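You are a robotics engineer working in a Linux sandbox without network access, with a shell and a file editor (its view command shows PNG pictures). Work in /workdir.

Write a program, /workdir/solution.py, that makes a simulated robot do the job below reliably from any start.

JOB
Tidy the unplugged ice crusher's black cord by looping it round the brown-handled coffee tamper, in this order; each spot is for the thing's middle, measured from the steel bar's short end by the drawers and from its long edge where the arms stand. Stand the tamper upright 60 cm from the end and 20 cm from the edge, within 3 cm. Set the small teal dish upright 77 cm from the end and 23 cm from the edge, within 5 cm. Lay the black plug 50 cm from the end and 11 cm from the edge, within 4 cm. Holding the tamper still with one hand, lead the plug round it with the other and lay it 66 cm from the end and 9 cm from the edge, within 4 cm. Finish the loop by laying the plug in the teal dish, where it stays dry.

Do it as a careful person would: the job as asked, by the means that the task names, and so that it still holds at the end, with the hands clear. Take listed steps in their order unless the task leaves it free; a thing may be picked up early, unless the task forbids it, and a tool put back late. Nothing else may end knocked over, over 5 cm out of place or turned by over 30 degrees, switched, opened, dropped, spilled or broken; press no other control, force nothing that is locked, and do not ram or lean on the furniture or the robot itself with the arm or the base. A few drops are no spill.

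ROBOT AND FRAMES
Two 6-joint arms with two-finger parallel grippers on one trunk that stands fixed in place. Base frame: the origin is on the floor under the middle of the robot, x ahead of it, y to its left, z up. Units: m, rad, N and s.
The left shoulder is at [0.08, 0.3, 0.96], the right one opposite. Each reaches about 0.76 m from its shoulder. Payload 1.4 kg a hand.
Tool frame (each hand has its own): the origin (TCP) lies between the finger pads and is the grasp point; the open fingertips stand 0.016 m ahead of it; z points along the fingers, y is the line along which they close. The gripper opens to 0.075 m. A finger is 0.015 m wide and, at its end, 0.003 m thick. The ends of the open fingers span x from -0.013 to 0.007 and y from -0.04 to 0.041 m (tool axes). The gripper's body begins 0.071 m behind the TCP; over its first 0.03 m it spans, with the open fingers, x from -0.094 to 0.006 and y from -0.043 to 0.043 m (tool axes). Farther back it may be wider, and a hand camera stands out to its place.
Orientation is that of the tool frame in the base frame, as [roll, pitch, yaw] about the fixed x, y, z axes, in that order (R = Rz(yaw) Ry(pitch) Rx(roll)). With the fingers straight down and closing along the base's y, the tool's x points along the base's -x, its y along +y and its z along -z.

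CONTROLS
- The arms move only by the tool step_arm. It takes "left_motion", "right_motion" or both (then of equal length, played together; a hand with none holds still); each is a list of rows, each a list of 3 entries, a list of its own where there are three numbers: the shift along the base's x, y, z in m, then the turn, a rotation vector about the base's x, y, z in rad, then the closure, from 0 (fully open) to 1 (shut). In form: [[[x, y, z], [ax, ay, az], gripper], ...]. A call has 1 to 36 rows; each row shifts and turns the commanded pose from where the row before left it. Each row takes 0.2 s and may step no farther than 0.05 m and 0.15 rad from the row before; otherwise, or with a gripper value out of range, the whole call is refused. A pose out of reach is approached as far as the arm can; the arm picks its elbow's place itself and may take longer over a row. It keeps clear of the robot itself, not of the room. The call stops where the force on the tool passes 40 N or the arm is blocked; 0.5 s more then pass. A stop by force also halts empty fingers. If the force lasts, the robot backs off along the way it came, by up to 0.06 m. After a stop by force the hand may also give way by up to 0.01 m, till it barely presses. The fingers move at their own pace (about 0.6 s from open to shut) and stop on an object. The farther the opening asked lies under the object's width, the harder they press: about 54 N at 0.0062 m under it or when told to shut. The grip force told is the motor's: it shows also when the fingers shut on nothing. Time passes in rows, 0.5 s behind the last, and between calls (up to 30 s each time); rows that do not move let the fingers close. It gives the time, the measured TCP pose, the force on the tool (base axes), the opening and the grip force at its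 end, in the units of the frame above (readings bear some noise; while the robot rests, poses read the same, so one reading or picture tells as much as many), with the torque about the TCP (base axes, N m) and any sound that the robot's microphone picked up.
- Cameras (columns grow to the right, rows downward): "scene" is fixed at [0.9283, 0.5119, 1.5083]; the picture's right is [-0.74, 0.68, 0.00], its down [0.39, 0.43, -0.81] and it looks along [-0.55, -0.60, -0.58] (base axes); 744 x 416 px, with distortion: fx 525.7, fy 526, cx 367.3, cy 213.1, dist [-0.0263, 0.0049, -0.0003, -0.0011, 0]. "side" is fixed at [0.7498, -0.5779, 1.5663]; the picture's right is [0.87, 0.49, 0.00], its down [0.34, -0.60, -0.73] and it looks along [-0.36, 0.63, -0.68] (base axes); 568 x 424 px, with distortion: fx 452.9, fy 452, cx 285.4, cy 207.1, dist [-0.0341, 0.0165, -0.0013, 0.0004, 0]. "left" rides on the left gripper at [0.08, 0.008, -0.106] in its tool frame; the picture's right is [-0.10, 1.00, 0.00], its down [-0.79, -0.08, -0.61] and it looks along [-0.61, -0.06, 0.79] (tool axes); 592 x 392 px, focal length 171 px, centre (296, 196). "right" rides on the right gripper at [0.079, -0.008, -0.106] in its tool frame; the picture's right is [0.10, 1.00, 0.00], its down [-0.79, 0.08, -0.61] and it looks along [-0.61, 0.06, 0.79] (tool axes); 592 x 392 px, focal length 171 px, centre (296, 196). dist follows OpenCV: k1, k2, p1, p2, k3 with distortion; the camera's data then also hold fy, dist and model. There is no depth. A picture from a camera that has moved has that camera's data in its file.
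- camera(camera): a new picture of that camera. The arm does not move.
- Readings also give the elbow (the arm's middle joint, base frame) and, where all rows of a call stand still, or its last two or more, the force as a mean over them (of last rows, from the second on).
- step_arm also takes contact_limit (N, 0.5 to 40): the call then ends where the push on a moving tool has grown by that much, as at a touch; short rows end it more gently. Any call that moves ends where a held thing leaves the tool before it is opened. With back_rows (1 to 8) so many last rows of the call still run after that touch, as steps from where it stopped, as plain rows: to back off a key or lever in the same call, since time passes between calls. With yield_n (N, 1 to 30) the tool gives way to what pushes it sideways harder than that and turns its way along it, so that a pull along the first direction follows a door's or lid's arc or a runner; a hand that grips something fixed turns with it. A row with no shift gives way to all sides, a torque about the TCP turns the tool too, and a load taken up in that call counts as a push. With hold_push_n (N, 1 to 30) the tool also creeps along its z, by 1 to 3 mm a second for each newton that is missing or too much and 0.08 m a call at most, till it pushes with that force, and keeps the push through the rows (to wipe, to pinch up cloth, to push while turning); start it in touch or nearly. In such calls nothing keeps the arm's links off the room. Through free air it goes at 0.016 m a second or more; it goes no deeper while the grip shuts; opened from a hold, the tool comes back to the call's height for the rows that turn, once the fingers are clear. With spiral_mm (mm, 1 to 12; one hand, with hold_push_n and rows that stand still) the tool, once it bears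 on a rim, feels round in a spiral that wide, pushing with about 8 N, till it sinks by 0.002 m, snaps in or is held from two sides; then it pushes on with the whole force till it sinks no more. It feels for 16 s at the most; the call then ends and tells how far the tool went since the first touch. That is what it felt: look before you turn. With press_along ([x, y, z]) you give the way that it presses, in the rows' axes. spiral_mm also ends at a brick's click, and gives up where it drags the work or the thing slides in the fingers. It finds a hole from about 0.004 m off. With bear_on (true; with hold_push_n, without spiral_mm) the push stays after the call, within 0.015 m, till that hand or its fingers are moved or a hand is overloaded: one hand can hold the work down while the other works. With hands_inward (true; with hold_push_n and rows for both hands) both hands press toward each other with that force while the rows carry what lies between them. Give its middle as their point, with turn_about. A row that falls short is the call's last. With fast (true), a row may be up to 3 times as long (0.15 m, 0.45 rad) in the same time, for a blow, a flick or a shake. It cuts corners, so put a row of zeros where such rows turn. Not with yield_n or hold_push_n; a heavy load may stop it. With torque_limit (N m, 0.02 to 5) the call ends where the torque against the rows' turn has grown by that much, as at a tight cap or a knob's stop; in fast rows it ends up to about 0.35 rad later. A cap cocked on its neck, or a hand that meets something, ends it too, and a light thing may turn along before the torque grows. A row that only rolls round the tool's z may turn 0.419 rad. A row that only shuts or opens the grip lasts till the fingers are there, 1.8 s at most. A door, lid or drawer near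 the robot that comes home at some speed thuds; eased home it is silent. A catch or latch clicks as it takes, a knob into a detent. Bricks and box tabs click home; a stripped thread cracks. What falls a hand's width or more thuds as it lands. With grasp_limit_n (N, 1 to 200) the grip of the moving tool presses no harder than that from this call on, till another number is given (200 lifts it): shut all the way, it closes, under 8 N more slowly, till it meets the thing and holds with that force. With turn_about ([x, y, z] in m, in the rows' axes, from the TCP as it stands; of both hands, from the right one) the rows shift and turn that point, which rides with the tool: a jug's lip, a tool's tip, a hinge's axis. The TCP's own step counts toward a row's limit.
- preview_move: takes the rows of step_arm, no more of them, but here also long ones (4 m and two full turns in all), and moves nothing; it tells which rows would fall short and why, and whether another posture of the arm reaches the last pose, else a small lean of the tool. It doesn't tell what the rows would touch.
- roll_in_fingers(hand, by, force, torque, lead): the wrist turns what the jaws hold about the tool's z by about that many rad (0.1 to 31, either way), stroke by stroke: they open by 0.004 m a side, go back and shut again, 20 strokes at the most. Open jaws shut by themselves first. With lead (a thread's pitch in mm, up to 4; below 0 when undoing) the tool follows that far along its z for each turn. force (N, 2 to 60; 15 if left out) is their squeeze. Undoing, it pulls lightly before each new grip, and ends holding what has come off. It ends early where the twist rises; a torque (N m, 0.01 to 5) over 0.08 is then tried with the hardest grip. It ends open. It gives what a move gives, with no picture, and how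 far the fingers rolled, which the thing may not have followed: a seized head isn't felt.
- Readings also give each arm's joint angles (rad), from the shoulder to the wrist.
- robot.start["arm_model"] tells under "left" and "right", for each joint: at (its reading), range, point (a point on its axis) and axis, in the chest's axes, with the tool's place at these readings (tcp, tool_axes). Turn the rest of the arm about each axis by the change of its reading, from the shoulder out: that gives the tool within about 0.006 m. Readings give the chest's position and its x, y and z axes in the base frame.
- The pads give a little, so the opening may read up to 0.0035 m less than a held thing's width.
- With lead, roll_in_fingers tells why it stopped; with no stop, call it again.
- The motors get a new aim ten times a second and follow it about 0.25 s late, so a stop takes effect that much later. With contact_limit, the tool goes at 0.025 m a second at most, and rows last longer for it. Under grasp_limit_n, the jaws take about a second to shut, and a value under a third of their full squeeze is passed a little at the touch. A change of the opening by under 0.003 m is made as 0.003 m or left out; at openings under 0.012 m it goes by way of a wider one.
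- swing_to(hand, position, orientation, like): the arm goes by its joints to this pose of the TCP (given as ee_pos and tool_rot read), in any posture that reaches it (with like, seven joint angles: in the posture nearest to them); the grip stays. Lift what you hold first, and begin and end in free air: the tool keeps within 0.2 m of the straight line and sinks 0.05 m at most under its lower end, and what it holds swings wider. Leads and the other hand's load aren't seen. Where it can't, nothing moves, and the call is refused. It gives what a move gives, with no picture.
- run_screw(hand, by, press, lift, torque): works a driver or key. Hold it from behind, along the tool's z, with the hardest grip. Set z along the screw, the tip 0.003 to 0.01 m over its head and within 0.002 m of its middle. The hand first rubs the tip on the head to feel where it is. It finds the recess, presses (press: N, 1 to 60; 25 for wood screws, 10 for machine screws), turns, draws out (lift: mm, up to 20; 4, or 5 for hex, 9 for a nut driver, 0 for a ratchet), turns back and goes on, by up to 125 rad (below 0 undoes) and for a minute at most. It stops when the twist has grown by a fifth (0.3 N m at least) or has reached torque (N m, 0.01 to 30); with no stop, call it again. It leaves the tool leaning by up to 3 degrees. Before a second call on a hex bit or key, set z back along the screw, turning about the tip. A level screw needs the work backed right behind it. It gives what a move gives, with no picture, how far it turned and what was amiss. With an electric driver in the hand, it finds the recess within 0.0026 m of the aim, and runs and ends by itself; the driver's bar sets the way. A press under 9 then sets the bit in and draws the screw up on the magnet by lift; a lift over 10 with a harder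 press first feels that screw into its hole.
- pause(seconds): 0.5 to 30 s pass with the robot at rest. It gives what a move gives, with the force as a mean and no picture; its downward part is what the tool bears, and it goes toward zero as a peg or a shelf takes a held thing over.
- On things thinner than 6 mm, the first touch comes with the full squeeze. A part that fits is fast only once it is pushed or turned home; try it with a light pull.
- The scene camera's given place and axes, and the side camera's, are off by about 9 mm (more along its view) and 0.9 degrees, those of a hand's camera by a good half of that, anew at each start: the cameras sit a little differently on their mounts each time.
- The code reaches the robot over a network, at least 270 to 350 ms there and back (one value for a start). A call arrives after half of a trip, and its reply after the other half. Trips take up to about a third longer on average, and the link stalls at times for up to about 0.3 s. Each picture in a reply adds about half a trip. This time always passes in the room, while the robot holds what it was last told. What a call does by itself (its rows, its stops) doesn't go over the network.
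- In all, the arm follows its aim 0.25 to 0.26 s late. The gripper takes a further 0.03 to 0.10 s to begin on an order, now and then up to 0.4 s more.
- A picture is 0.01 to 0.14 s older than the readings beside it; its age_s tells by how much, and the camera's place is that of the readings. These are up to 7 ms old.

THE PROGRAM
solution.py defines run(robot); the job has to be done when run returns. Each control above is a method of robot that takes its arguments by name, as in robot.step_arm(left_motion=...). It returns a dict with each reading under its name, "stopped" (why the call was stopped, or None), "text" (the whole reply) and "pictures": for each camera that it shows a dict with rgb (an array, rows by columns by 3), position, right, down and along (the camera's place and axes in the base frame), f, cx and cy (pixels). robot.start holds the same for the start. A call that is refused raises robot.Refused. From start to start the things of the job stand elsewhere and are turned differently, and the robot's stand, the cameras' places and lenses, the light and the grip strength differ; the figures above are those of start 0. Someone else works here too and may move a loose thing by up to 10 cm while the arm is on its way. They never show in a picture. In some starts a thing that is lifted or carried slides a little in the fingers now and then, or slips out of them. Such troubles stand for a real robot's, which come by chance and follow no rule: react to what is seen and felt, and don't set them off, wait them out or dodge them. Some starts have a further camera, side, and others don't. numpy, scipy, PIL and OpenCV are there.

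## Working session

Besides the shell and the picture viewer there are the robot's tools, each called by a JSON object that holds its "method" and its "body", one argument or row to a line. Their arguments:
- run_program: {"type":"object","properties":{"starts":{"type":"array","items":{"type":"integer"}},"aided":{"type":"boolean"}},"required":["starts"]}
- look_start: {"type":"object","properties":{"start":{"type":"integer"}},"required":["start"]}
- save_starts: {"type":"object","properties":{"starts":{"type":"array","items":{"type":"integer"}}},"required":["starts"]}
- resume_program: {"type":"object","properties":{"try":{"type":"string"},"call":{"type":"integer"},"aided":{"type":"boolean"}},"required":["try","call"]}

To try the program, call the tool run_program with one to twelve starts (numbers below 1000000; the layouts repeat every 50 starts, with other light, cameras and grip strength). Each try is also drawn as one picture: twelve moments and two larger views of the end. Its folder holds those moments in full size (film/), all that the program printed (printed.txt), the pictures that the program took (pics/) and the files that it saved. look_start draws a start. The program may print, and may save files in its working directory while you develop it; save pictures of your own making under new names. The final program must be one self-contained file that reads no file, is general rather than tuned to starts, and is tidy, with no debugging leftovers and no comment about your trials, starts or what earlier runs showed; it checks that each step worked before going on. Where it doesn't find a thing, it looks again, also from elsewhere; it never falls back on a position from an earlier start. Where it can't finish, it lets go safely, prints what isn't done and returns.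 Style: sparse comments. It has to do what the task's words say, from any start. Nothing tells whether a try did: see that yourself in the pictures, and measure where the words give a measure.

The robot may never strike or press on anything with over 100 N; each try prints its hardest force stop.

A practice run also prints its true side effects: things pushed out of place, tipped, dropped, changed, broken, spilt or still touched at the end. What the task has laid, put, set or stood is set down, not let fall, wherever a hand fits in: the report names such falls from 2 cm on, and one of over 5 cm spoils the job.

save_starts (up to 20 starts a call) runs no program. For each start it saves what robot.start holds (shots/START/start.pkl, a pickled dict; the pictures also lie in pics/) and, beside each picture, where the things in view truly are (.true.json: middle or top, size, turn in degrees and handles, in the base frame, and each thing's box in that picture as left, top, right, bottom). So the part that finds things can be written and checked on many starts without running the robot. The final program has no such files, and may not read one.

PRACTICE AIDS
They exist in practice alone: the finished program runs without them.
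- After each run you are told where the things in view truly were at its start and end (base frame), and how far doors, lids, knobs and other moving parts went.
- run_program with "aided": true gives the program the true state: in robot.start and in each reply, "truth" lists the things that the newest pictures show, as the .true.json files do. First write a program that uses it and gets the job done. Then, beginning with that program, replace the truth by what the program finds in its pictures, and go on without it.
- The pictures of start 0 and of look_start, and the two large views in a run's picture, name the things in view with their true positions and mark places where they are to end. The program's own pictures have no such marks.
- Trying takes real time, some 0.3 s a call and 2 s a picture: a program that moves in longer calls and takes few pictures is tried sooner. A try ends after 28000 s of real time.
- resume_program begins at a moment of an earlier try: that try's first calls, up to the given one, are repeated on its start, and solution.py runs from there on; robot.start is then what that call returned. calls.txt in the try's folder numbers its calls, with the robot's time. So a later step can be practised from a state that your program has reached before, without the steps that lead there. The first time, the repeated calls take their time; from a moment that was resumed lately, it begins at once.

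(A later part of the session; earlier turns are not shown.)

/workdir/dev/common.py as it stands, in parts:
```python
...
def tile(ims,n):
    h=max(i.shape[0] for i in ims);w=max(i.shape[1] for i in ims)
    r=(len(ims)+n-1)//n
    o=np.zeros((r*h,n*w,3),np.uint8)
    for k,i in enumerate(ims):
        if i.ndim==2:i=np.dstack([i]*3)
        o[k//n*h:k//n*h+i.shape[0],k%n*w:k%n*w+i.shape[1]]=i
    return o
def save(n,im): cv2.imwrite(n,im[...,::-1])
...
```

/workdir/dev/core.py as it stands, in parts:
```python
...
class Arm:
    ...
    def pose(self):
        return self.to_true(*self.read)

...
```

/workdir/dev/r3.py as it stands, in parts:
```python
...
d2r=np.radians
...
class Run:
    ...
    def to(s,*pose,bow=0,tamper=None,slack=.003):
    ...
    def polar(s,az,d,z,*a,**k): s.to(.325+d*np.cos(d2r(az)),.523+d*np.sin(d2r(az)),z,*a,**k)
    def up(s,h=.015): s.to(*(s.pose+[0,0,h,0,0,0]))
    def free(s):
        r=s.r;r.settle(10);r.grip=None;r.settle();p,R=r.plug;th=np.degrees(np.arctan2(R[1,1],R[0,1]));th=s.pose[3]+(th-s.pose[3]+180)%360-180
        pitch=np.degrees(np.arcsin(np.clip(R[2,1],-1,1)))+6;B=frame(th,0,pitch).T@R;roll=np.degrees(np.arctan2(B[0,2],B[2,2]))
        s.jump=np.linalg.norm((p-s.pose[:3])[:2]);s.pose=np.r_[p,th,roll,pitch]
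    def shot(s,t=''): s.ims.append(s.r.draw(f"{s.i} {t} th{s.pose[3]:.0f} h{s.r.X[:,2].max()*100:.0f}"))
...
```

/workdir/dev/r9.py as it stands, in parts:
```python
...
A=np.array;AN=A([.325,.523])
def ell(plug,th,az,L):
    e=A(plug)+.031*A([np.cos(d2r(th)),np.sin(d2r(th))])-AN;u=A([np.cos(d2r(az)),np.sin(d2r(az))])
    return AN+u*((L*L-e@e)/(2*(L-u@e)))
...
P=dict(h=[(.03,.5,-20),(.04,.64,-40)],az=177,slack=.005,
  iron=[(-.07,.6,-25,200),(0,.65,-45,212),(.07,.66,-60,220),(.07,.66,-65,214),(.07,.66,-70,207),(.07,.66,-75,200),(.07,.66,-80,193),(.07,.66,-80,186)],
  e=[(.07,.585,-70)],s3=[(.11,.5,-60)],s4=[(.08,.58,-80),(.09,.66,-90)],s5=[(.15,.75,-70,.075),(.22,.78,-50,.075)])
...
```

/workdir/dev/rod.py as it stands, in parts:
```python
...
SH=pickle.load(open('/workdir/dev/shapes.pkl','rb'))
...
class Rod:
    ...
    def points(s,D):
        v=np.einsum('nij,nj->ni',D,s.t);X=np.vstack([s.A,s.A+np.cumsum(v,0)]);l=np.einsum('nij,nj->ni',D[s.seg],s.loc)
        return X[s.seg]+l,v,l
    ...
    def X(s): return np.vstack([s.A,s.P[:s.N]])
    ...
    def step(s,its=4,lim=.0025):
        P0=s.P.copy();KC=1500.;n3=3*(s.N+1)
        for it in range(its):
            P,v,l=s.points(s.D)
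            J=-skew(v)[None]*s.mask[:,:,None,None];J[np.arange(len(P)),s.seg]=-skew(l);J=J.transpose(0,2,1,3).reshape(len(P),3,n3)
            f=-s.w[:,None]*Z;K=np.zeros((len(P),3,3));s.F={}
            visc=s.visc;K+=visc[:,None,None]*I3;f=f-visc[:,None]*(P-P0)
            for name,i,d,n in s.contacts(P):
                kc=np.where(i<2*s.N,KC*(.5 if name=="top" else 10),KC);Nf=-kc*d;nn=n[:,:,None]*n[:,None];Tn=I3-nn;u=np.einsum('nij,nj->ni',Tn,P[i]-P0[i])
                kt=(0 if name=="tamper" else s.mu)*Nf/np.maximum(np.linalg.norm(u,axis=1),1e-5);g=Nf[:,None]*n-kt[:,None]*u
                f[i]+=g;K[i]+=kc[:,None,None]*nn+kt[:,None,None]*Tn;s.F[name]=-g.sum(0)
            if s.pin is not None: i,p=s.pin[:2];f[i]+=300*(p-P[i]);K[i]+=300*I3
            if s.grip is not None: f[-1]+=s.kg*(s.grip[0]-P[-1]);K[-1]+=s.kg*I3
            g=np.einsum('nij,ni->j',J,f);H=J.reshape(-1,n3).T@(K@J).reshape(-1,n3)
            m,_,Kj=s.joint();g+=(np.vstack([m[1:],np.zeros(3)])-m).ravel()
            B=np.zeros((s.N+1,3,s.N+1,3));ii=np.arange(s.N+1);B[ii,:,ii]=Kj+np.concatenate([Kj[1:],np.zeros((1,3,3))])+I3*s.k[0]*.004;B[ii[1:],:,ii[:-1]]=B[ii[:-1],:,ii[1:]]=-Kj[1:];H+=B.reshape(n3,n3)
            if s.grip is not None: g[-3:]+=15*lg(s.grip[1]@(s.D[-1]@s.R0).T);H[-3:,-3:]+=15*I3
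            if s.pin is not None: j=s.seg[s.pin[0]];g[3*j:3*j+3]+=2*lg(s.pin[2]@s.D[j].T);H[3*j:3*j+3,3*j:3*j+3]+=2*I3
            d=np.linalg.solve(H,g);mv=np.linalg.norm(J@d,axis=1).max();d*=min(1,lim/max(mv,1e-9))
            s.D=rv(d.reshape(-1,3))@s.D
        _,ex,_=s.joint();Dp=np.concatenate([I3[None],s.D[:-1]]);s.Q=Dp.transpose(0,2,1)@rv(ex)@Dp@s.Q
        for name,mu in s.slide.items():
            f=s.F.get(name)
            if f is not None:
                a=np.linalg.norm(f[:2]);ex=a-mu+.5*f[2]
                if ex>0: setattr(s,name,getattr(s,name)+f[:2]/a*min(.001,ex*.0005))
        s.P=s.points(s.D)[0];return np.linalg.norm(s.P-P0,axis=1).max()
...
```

View /workdir/view/m.png

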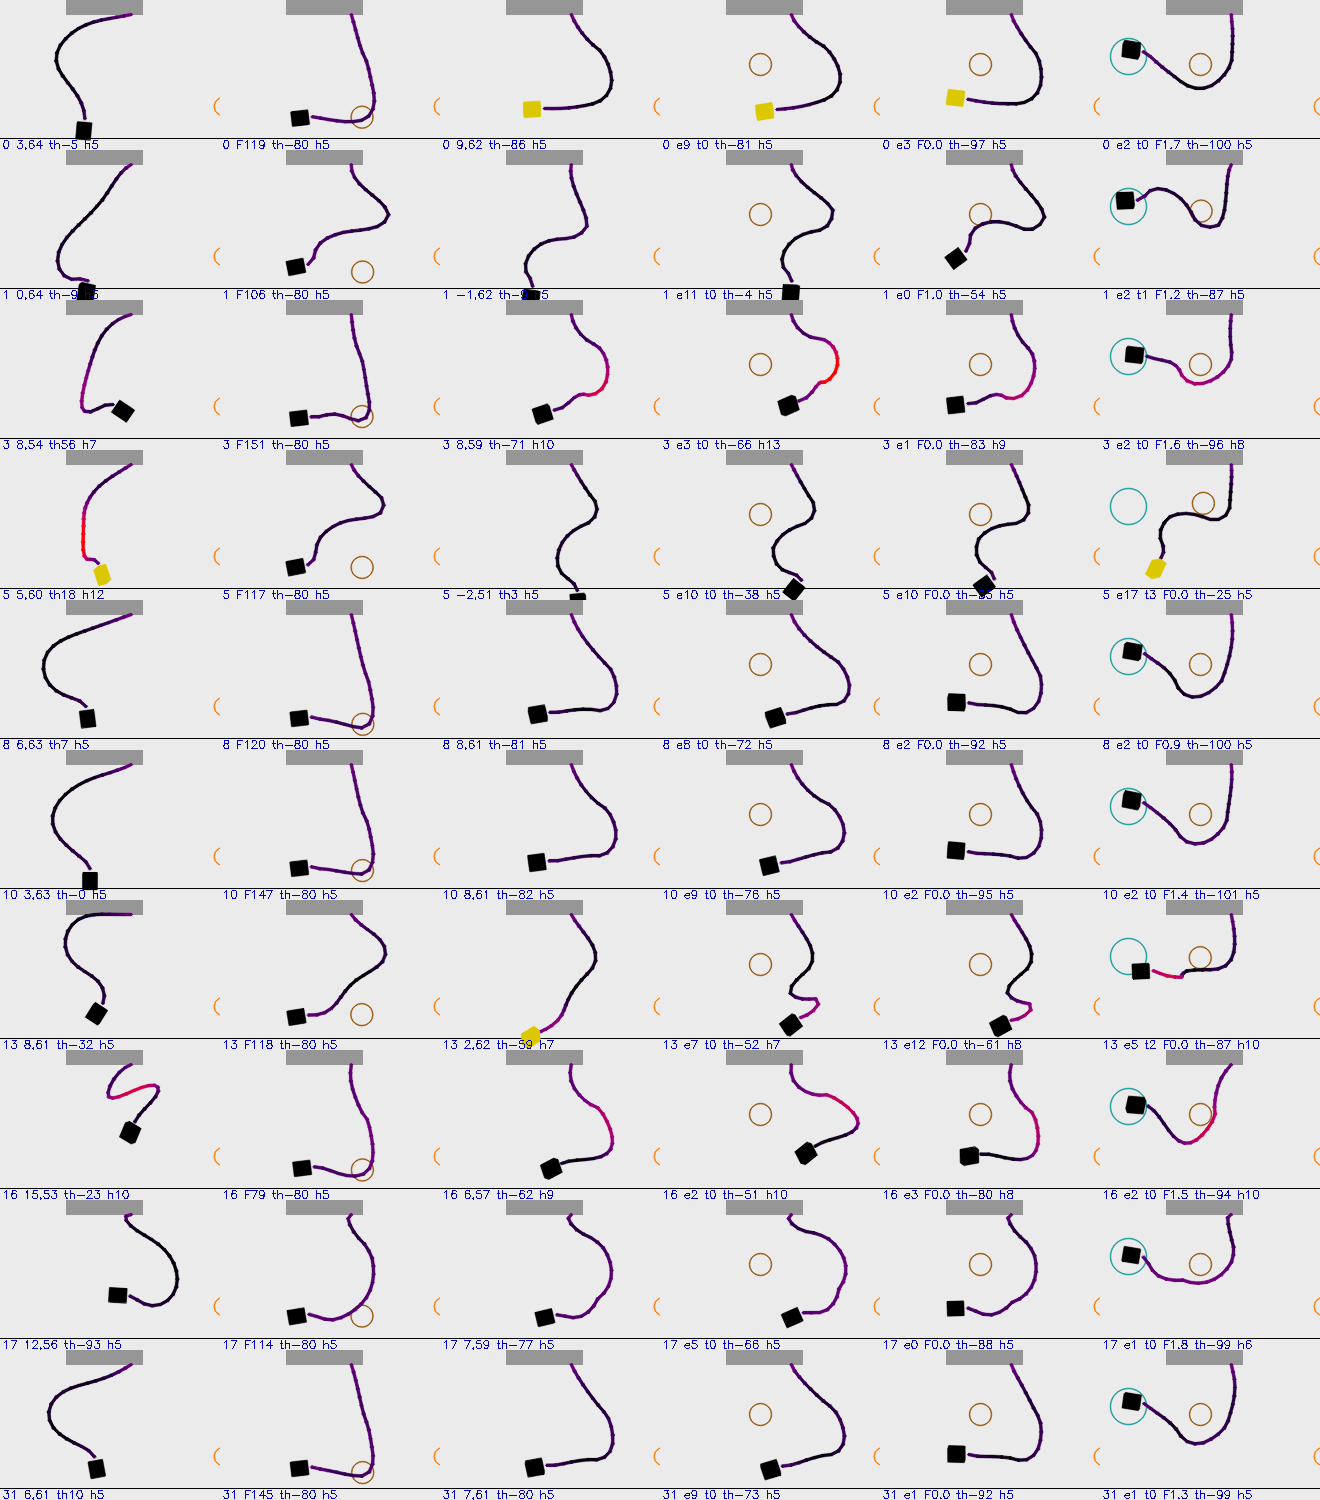

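```bash
cd /workdir/dev && python - <<'E'
s=open('rod.py').read()
s=s.replace("""        P0=s.P.copy();KC""","""        X=s.X;t=np.full(s.N,.5)
        if s.tamper is not None:
            d=np.diff(X[:,:2],axis=0);u=((s.tamper-X[:-1,:2])*d).sum(1)/(d*d).sum(1);near=np.linalg.norm(X[:-1,:2]+d/2-s.tamper,axis=1)<.045;t[near]=np.clip(u,0,1)[near]
        s.loc[s.N:2*s.N]=s.t[:-1]*t[:,None];s.P=s.points(s.D)[0]
        P0=s.P.copy();KC""")
open('rod.py','w').write(s)
E
cat > r10.py <<'E'
from r9 import *
import copy
def ironed(i,plug,azs,ths,slack,**k):
    s=Run(i,**k);r=s.r;L=SH[i]['L'];s.up(.02);s.polar(177,L+.031-.008,.05,-5);r.tamper=A([.16,.62]);r.held='post';s.to(*s.pose,tamper=A([.17,.555]))
    p0=s.pose[:2].copy();a0=np.degrees(np.arctan2(p0[1]-.523,p0[0]-.325))%360;d0=np.linalg.norm(p0-AN);v=A(plug)-AN;a1=np.degrees(np.arctan2(v[1],v[0]))%360;d1=np.linalg.norm(v)
    for t in np.linspace(0,1,6)[1:]:
        a=d2r(a0+t*(a1-a0));p=AN+(d0+t*(d1-d0))*A([np.cos(a),np.sin(a)]);th=-5+t*(ths[0]+5);s.to(*p,.045,th,tamper=ell(p,th,a0+12+t*(azs[0]-a0-12),L-slack-.018*t))
    for a,b in zip(azs,azs[1:]):
        for t in np.linspace(0,1,int(abs(b-a)/4)+2)[1:]:
            th=ths[0]+t*(ths[1]-ths[0]);s.to(*plug,.045,th,tamper=ell(plug,th,a+t*(b-a),L-slack-.018))
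    s.shot(f'F{s.maxF:.0f}');s.to(*s.pose,tamper=r.tamper*.6+.4*A([.2,.6]));r.tamper=None;return s
def lay(s,ws,z=.031):
    s.to(*s.pose[:2],ws[0][3] if len(ws[0])>3 else .045,*s.pose[3:])
    for w in ws: s.to(w[0],w[1],w[3] if len(w)>3 else .045,w[2])
    s.to(*s.pose[:2],z,s.pose[3]);s.free();return s.pose[:2]
def rest(s,th=-60):
    r=s.r;lay(s,[(.07,.585,th)]);r.tamper=A([.2,.6]);r.held=False;r.slide={'tamper':3.}
    e3=lay(s,[(.12,.48,th)])-(.11,.5);s.shot(f"{(e3*100).round().astype(int)}");t0=r.tamper.copy();r.held=True;r.slide={}
    e4=lay(s,[(.08,.58,th-15),(.09,.67,th-25)])-(.09,.66);s.shot(f"{(e4*100).round().astype(int)}")
    r.dish=A([.22,.78]);r.held=False;r.slide={'tamper':3.};e5=lay(s,[(.15,.75,-70,.075),(.22,.78,-50,.075)],.04)-r.dish;t5=np.linalg.norm(r.tamper-t0);F=np.linalg.norm(r.F.get('dish',np.zeros(3))[:2])
    s.shot(f"e{np.linalg.norm(e5)*100:.0f} t{t5*100:.0f} F{F:.1f}");return np.r_[e3,e4,np.linalg.norm(e5),t5,F/100,s.maxF]
C=[((.07,.66),(220,186),(-60,-80)),((.07,.6),(228,195),(-55,-80)),((.07,.6),(195,235),(-70,-50)),((.1,.6),(235,200),(-60,-85)),((.1,.6),(195,240),(-75,-60)),((.07,.66),(186,228),(-75,-55)),((.12,.64),(190,236),(-75,-65)),((.1,.6),(235,200,240),(-65,-65))]
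def f(a):
    s=ironed(a[0],*C[a[1]],.005);return rest(s),s.ims
if __name__=='__main__':
    I=[0,1,5,8,10,13,16,17]
    with Pool(2) as p: out=p.map(f,[(i,c) for c in range(len(C)) for i in I])
    R=np.array([o[0] for o in out]).reshape(len(C),len(I),-1)[...,:7]*100
    for c in range(len(C)): print(C[c],'mean',R[c].mean(0).round(1),'sd',R[c].std(0).round(1))
    save('/workdir/view/m.png',tile([im for c in range(len(C)) for j in(0,1) for im in out[c*len(I)+j][1]],8))
E
export OMP_NUM_THREADS=1 OPENBLAS_NUM_THREADS=1; time python r10.py
```

```text
((0.07, 0.66), (220, 186), (-60, -80)) mean [-2.4  2.4  1.8 -0.1  1.5  0.   1.5] sd [2.3 3.2 1.2 2.4 0.4 0.  0.5]
((0.07, 0.6), (228, 195), (-55, -80)) mean [-0.2  1.1  2.2 -2.3  1.4  0.1  1.6] sd [1.3 2.7 1.9 3.1 0.6 0.2 0.5]
((0.07, 0.6), (195, 235), (-70, -50)) mean [-0.3  1.4  2.7 -1.5  1.5  0.   1.9] sd [1.4 2.5 1.7 2.8 0.2 0.  0.4]
((0.1, 0.6), (235, 200), (-60, -85)) mean [-1.9  0.6  2.  -2.3  1.3  0.   1.6] sd [5.3 2.7 2.9 3.3 0.4 0.  0.7]
((0.1, 0.6), (195, 240), (-75, -60)) mean [ 0.3  1.1  3.5 -2.5  1.5  0.   2. ] sd [1.  2.1 1.7 2.3 0.2 0.  0.5]
((0.07, 0.66), (186, 228), (-75, -55)) mean [-1.4  2.6  2.7  0.   1.6  0.   1.9] sd [2.  2.9 1.5 2.3 0.3 0.  0.5]
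((0.12, 0.64), (190, 236), (-75, -65)) mean [-0.3  2.1  3.5 -1.3  1.6  0.   2.1] sd [1.4 2.7 2.1 2.8 0.2 0.1 0.5]
((0.1, 0.6), (235, 200, 240), (-65, -65)) mean [-2.   1.9  2.7 -1.4  1.4  0.   1.8] sd [3.9 2.7 1.7 2.7 0.3 0.  0.6]
real	0m47.345s
user	1m32.047s
sys	0m0.087s
```

View /workdir/view/m.png

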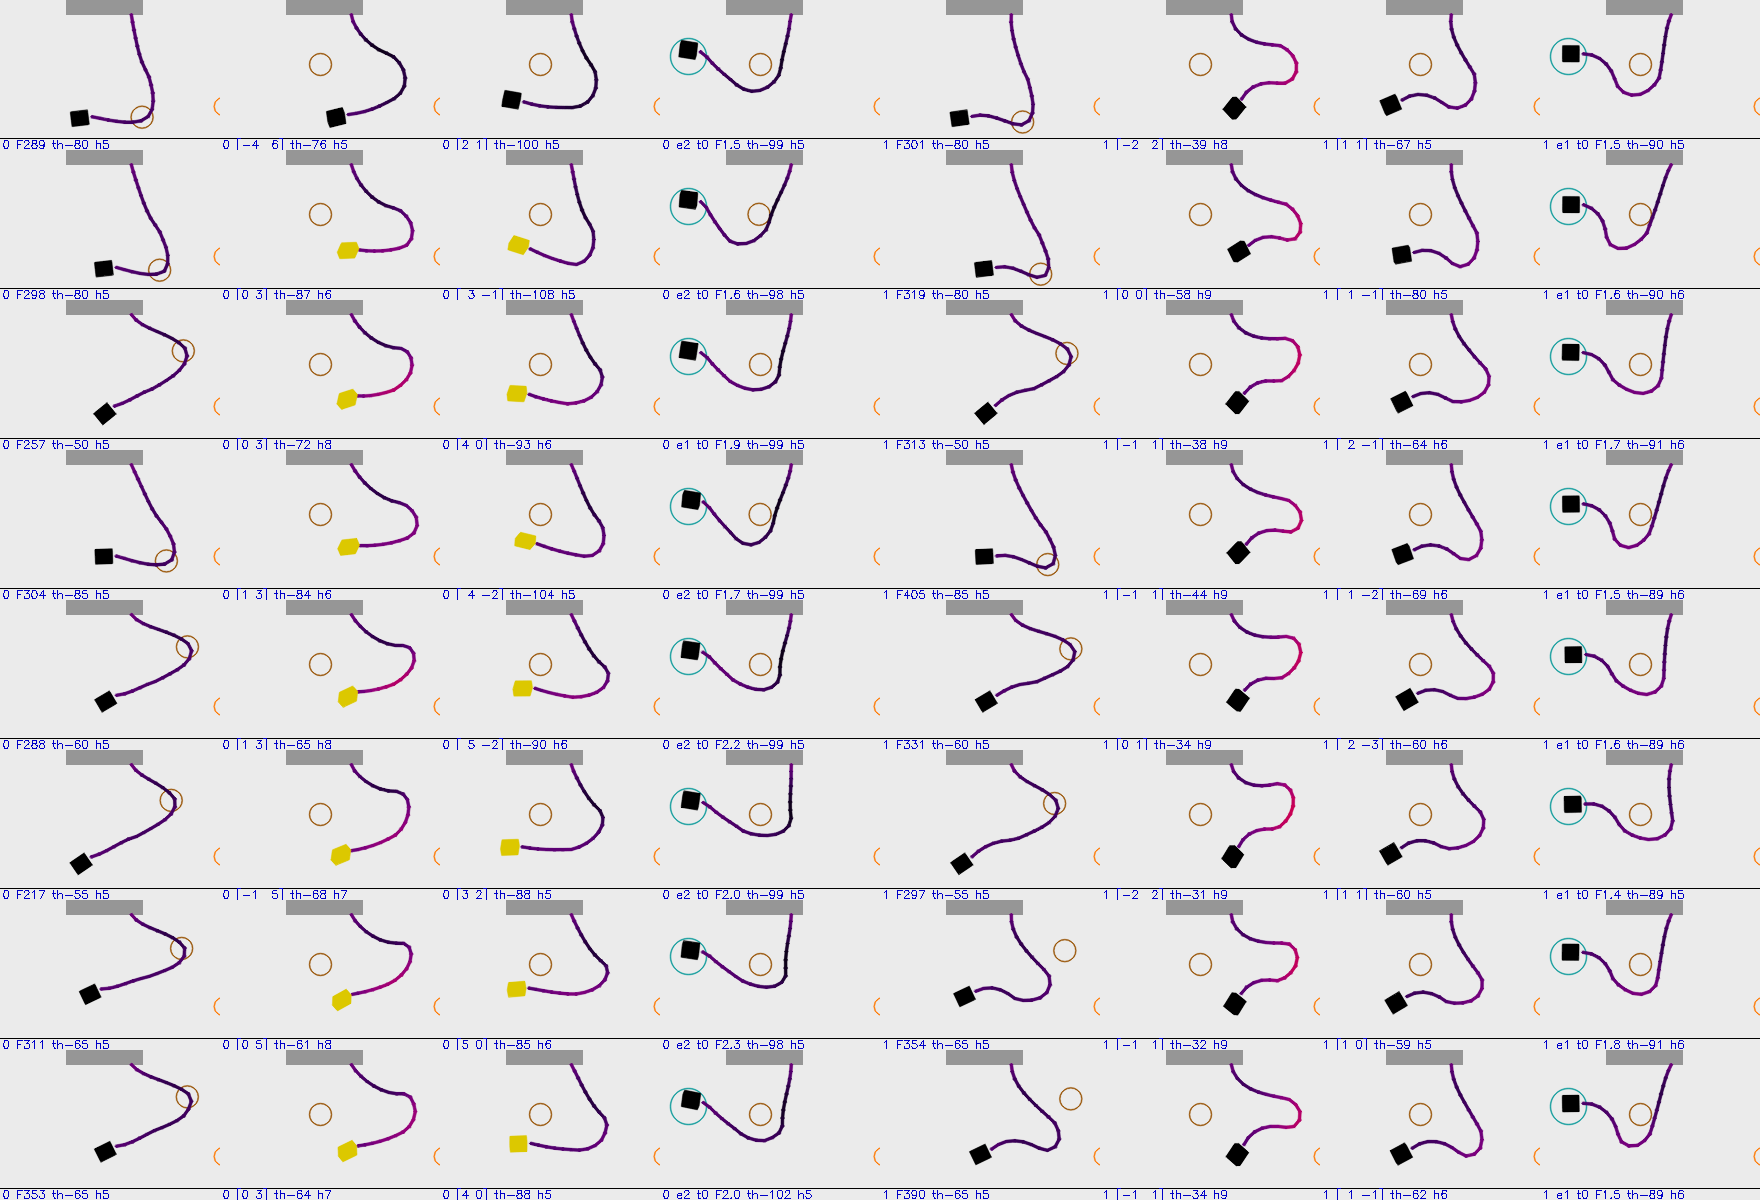

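```bash
cd /workdir; ls; ls src dev; cat build.sh; wc -l src/*.py dev/aided2.py dev/exp3.py; cat src/a_head.py src/b_world.py src/c_arm.py
```

```text
build.sh
dev
pics
runs
shots
solution.py
src
start0
summ.py
view
dev:
aided1.py
aided2.py
common.py
cords.py
core.py
devlog.py
e1.py
e2.py
exp1.py
exp2.py
exp3.py
exp4.py
fing.py
hand.py
k1.py
lib0.py
lib1.py
manh.py
mont.py
mont2.py
orth.py
ov.py
pics.py
prof.py
r1.py
r10.py
r2.py
r3.py
r4.py
r5.py
r6.py
r7.py
r8.py
r9.py
rod.py
seq.py
shapes.pkl
shapes.py
sil.py
t1.py
t2.py
t3.py

src:
a_head.py
b_world.py
c_arm.py
d_plan.py
cat src/a_head.py dev/devlog.py src/b_world.py src/c_arm.py src/d_plan.py dev/aided2.py > solution.py
   63 src/a_head.py
   63 src/b_world.py
   97 src/c_arm.py
  279 src/d_plan.py
   99 dev/aided2.py
   42 dev/exp3.py
  643 total
"""Loop the ice crusher's cord round the tamper and lay its plug in the dish."""
from dataclasses import dataclass, field

import cv2
import numpy as np
from scipy import ndimage, optimize, sparse
from scipy.sparse import csgraph
from scipy.spatial.transform import Rotation

TOP = 0.9
UP = np.array([0.0, 0.0, 1.0])
OPEN = 0.075
SIDES = ("left", "right")

# Spots as (from the long edge, from the short end).
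TAMPER_SPOT, DISH_SPOT = (0.20, 0.60), (0.23, 0.77)
FIRST_SPOT, SECOND_SPOT = (0.11, 0.50), (0.09, 0.66)
ASIDE_SPOT = (0.085, 0.41)
# The bar's fronts stand 2 cm proud of its top; spots are measured from between the two.
PROUD = 0.015


class Trouble(Exception):
    pass


def unit(v):
    return v / np.maximum(np.linalg.norm(v, axis=-1, keepdims=True), 1e-9)


def wrap(angle):
    return (angle + np.pi) % (2 * np.pi) - np.pi


def turn(vector):
    vector = np.asarray(vector, float)
    return Rotation.from_rotvec(vector.reshape(-1, 3)).as_matrix().reshape(vector.shape + (3,))


def yawed(angle):
    return turn(np.multiply.outer(angle, UP))


def heading(angle):
    return np.stack([np.cos(angle), np.sin(angle), np.zeros_like(angle)], -1)


def apply(R, v):
    return np.einsum("...ij,...j->...i", R, v)


def pointing(azimuth, tilt):
    """Tool axes with the fingers tilted from straight down toward an azimuth, closing level."""
    return yawed(azimuth) @ turn(np.multiply.outer(tilt, [0, -1, 0])) @ np.diag([-1.0, 1, -1])


def grid(*axes):
    return np.stack(np.meshgrid(*axes, indexing="ij"), -1).reshape(-1, len(axes))


def apart(a, b):
    return np.linalg.norm((np.asarray(a) - b)[..., :2], axis=-1)


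# ---------------------------------------------------------------- what stands on the bar

# Radius and height; width in the grip, and the opening that lets go.
SIZES = {"tamper": (0.0275, 0.088, 0.036, OPEN), "dish": (0.045, 0.037, 0.004, 0.035),
         "plug": (0.027, 0.045, 0.036, 0.06), "jigger": (0.024, 0.086, 0, 0)}
CRUSHER = np.array([0.25, 0.19, 0.32])
DISH_FLOOR = 0.007


@dataclass
class Thing:
    name: str
    at: np.ndarray
    score: float = 1.0
    middle: np.ndarray = None
    axes: np.ndarray = None

    def __post_init__(self):
        self.radius, self.height, self.held, self.release = SIZES[self.name]


@dataclass
class World:
    lip: float = 0.3
    end: float = None
    crusher: np.ndarray = None
    things: dict = field(default_factory=dict)
    cord: np.ndarray = None

    def spot(self, measures):
        return np.array([self.lip - PROUD + measures[0], self.end + measures[1], TOP])

    def room(self, centres, radii, touching=(), exempt=0):
        """Distance of balls from the things; the first `exempt` balls may touch those named."""
        room = np.full(centres.shape[:-1], 0.1)
        for thing in self.things.values():
            gap = np.hypot(np.maximum(apart(centres, thing.at) - thing.radius, 0),
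                           np.maximum(centres[..., 2] - thing.at[2] - thing.height, 0)) - radii
            if thing.name in touching:
                gap[..., :exempt] = 0.1
                gap += 0.01
            room = np.minimum(room, gap)
        if self.crusher is not None:
            outside = np.abs(centres - self.crusher - CRUSHER * [0.5, 0, 0.5]) - CRUSHER / 2
            room = np.minimum(room, np.linalg.norm(np.maximum(outside, 0), axis=-1) - radii)
        return room

    def sweep(self, thing, track, into=()):
        """A cost for carrying a thing's foot along this track."""
        cost = 0.0
        for other in self.things.values():
            if other.name not in (thing.name, *into):
                gap = apart(track, other.at) - thing.radius - other.radius
                gap = np.maximum(gap, track[:, 2] - other.at[2] - other.height)
                if gap.min() < min(0.004, gap[0] - 0.002, gap[-1] - 0.002):
                    return np.inf
                cost += 6 * (np.maximum(1 - gap / 0.03, 0) ** 2).mean()
        return cost

    def on_cord(self, thing, centres, radii):
        return 0.0


# ---------------------------------------------------------------- arms

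FINGER_BALLS = np.array([(-0.003, 0.002, 0.008, 0.008), (-0.008, 0.005, -0.012, 0.013),
                         (-0.014, 0.011, -0.038, 0.02), (-0.012, 0.016, -0.06, 0.02),
                         (-0.045, 0.01, -0.058, 0.02), (-0.075, 0.01, -0.066, 0.017)])
HAND_BALLS = np.array([(x, y, -0.088, 0.027) for x in (-0.018, -0.07) for y in (-0.025, 0.025)]
                      + [(-0.044, 0, -0.125, 0.036), (-0.044, 0, -0.166, 0.045), (0.015, 0, -0.12, 0.013),
                         (0.045, 0, -0.12, 0.013), (0.086, -0.01, -0.114, 0.02), (0.086, 0.01, -0.114, 0.02)])
TIPS = 4


class Arm:
    """Kinematics in true poses; `skew` and `shift` tell how these differ from the readings."""

    def __init__(self, side, model, chest):
        used = [i for i, axis in enumerate(model["axis"]) if any(axis)]
        self.side = side
        self.at, self.limits = np.array(model["at"])[used], np.array(model["range"])[used]
        self.points, self.axes = np.array(model["point"])[used] + chest, unit(np.array(model["axis"])[used])
        self.tcp = np.array(model["tcp"]) + chest
        self.tool = Rotation.from_matrix(np.transpose(model["tool_axes"])).as_matrix()
        at, axes = self.points, self.axes
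        wrist = at[5] + axes[5] * ((at[4] - at[5]) @ axes[5])
        self.base, self.wrist = at[0], (wrist - self.tcp) @ self.tool
        self.links = np.linalg.norm([at[2] - at[1], at[3] - at[2], wrist - at[3]], axis=1)
        self.signs = np.sign([axes[0, 2], -1, -1, -1, axes[4] @ np.cross(self.tool[:, 2], axes[1]),
                              axes[5] @ self.tool[:, 2]])
        self.zero = self._chain(self.tcp, self.tool)[0]
        self.skew, self.shift = np.eye(3), np.zeros(3)
        self.closure = 0.0
        self.read = None
        self.width = OPEN

    def _chain(self, p, R):
        wrist, along = p + R @ self.wrist, R[..., 2]
        out = unit((wrist - self.base) * [1, 1, 0])
        across = np.cross(UP, out)
        sideways = (along * across).sum(-1)
        down = unit(along - sideways[..., None] * across)
        knuckle = wrist - self.links[2] * down
        shoulder = np.r_[self.base[:2], self.points[1, 2]] + apart(self.points[1], self.base) * out
        run, rise = ((knuckle - shoulder) * out).sum(-1), (knuckle - shoulder)[..., 2]
        span, (a, b) = np.hypot(run, rise), self.links[:2]
        upper = np.arctan2(rise, run) + np.arccos(np.clip((a * a + span ** 2 - b * b) / (2 * a * span), -1, 1))
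        bend = -np.arccos(np.clip((span ** 2 - a * a - b * b) / (2 * a * b), -1, 1))
        back = np.cross(across, down)
        angles = np.stack([np.arctan2(out[..., 1], out[..., 0]), upper, bend,
                           np.arctan2(down[..., 2], (down * out).sum(-1)) - upper - bend,
                           np.arcsin(np.clip(sideways, -1, 1)),
                           np.arctan2(-(R[..., 1] * back).sum(-1), (R[..., 0] * back).sum(-1))], -1)
        elbow = shoulder + a * (np.cos(upper)[..., None] * out + np.sin(upper)[..., None] * UP)
        return angles, a + b - span, elbow, knuckle, wrist - 0.065 * back

    def to_true(self, p, R):
        return p + R @ self.shift, R @ self.skew

    def to_read(self, p, R):
        R = R @ self.skew.T
        return p - R @ self.shift, R

    @property
    def pose(self):
        return self.to_true(*self.read)

    def joints(self, p, R):
        """Joint angles, and the room left to the limits of reach in metres (negative: out of reach)."""
        angles, slack = self._chain(*self.to_read(p, R))[:2]
        middle = self.limits.mean(1)
        q = middle + wrap(self.at + self.signs * (angles - self.zero) - middle)
        room = np.minimum(q - self.limits[:, 0], self.limits[:, 1] - q).min(-1)
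        return q, np.minimum(slack - 0.005, 0.1 * (room - 0.04))

    def pose_at(self, q):
        p, R = self.tcp, self.tool
        for i in reversed(range(6)):
            step = turn(np.multiply.outer(q[..., i] - self.at[i], self.axes[i]))
            p, R = self.points[i] + apply(step, p - self.points[i]), step @ R
        return self.to_true(p, R)

    def balls(self, p, R, width):
        """Balls that cover hand and forearm, the fingertips first."""
        fingers = np.repeat(FINGER_BALLS + [0, width / 2, 0, 0], 2, 0)
        fingers[::2, 1] *= -1
        hand = np.vstack([fingers, HAND_BALLS])
        elbow, knuckle, motor = self._chain(*self.to_read(p, R))[2:]
        limb = np.stack([motor] + [knuckle + t * (elbow - knuckle) for t in np.linspace(0, 1, 5)], -2)
        centres = np.concatenate([p[..., None, :] + np.einsum("...ij,nj->...ni", R, hand[:, :3]), limb], -2)
        return centres, np.r_[hand[:, 3], 0.045, np.full(5, 0.05)]

    def bearing(self, p):
        return np.arctan2(p[1] - self.base[1], p[0] - self.base[0])

    def outward(self, reach, azimuth, z, tilt):
        azimuth = np.radians(azimuth)
        return np.r_[self.base[:2], z] + reach * heading(azimuth), pointing(azimuth, np.radians(tilt))
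```

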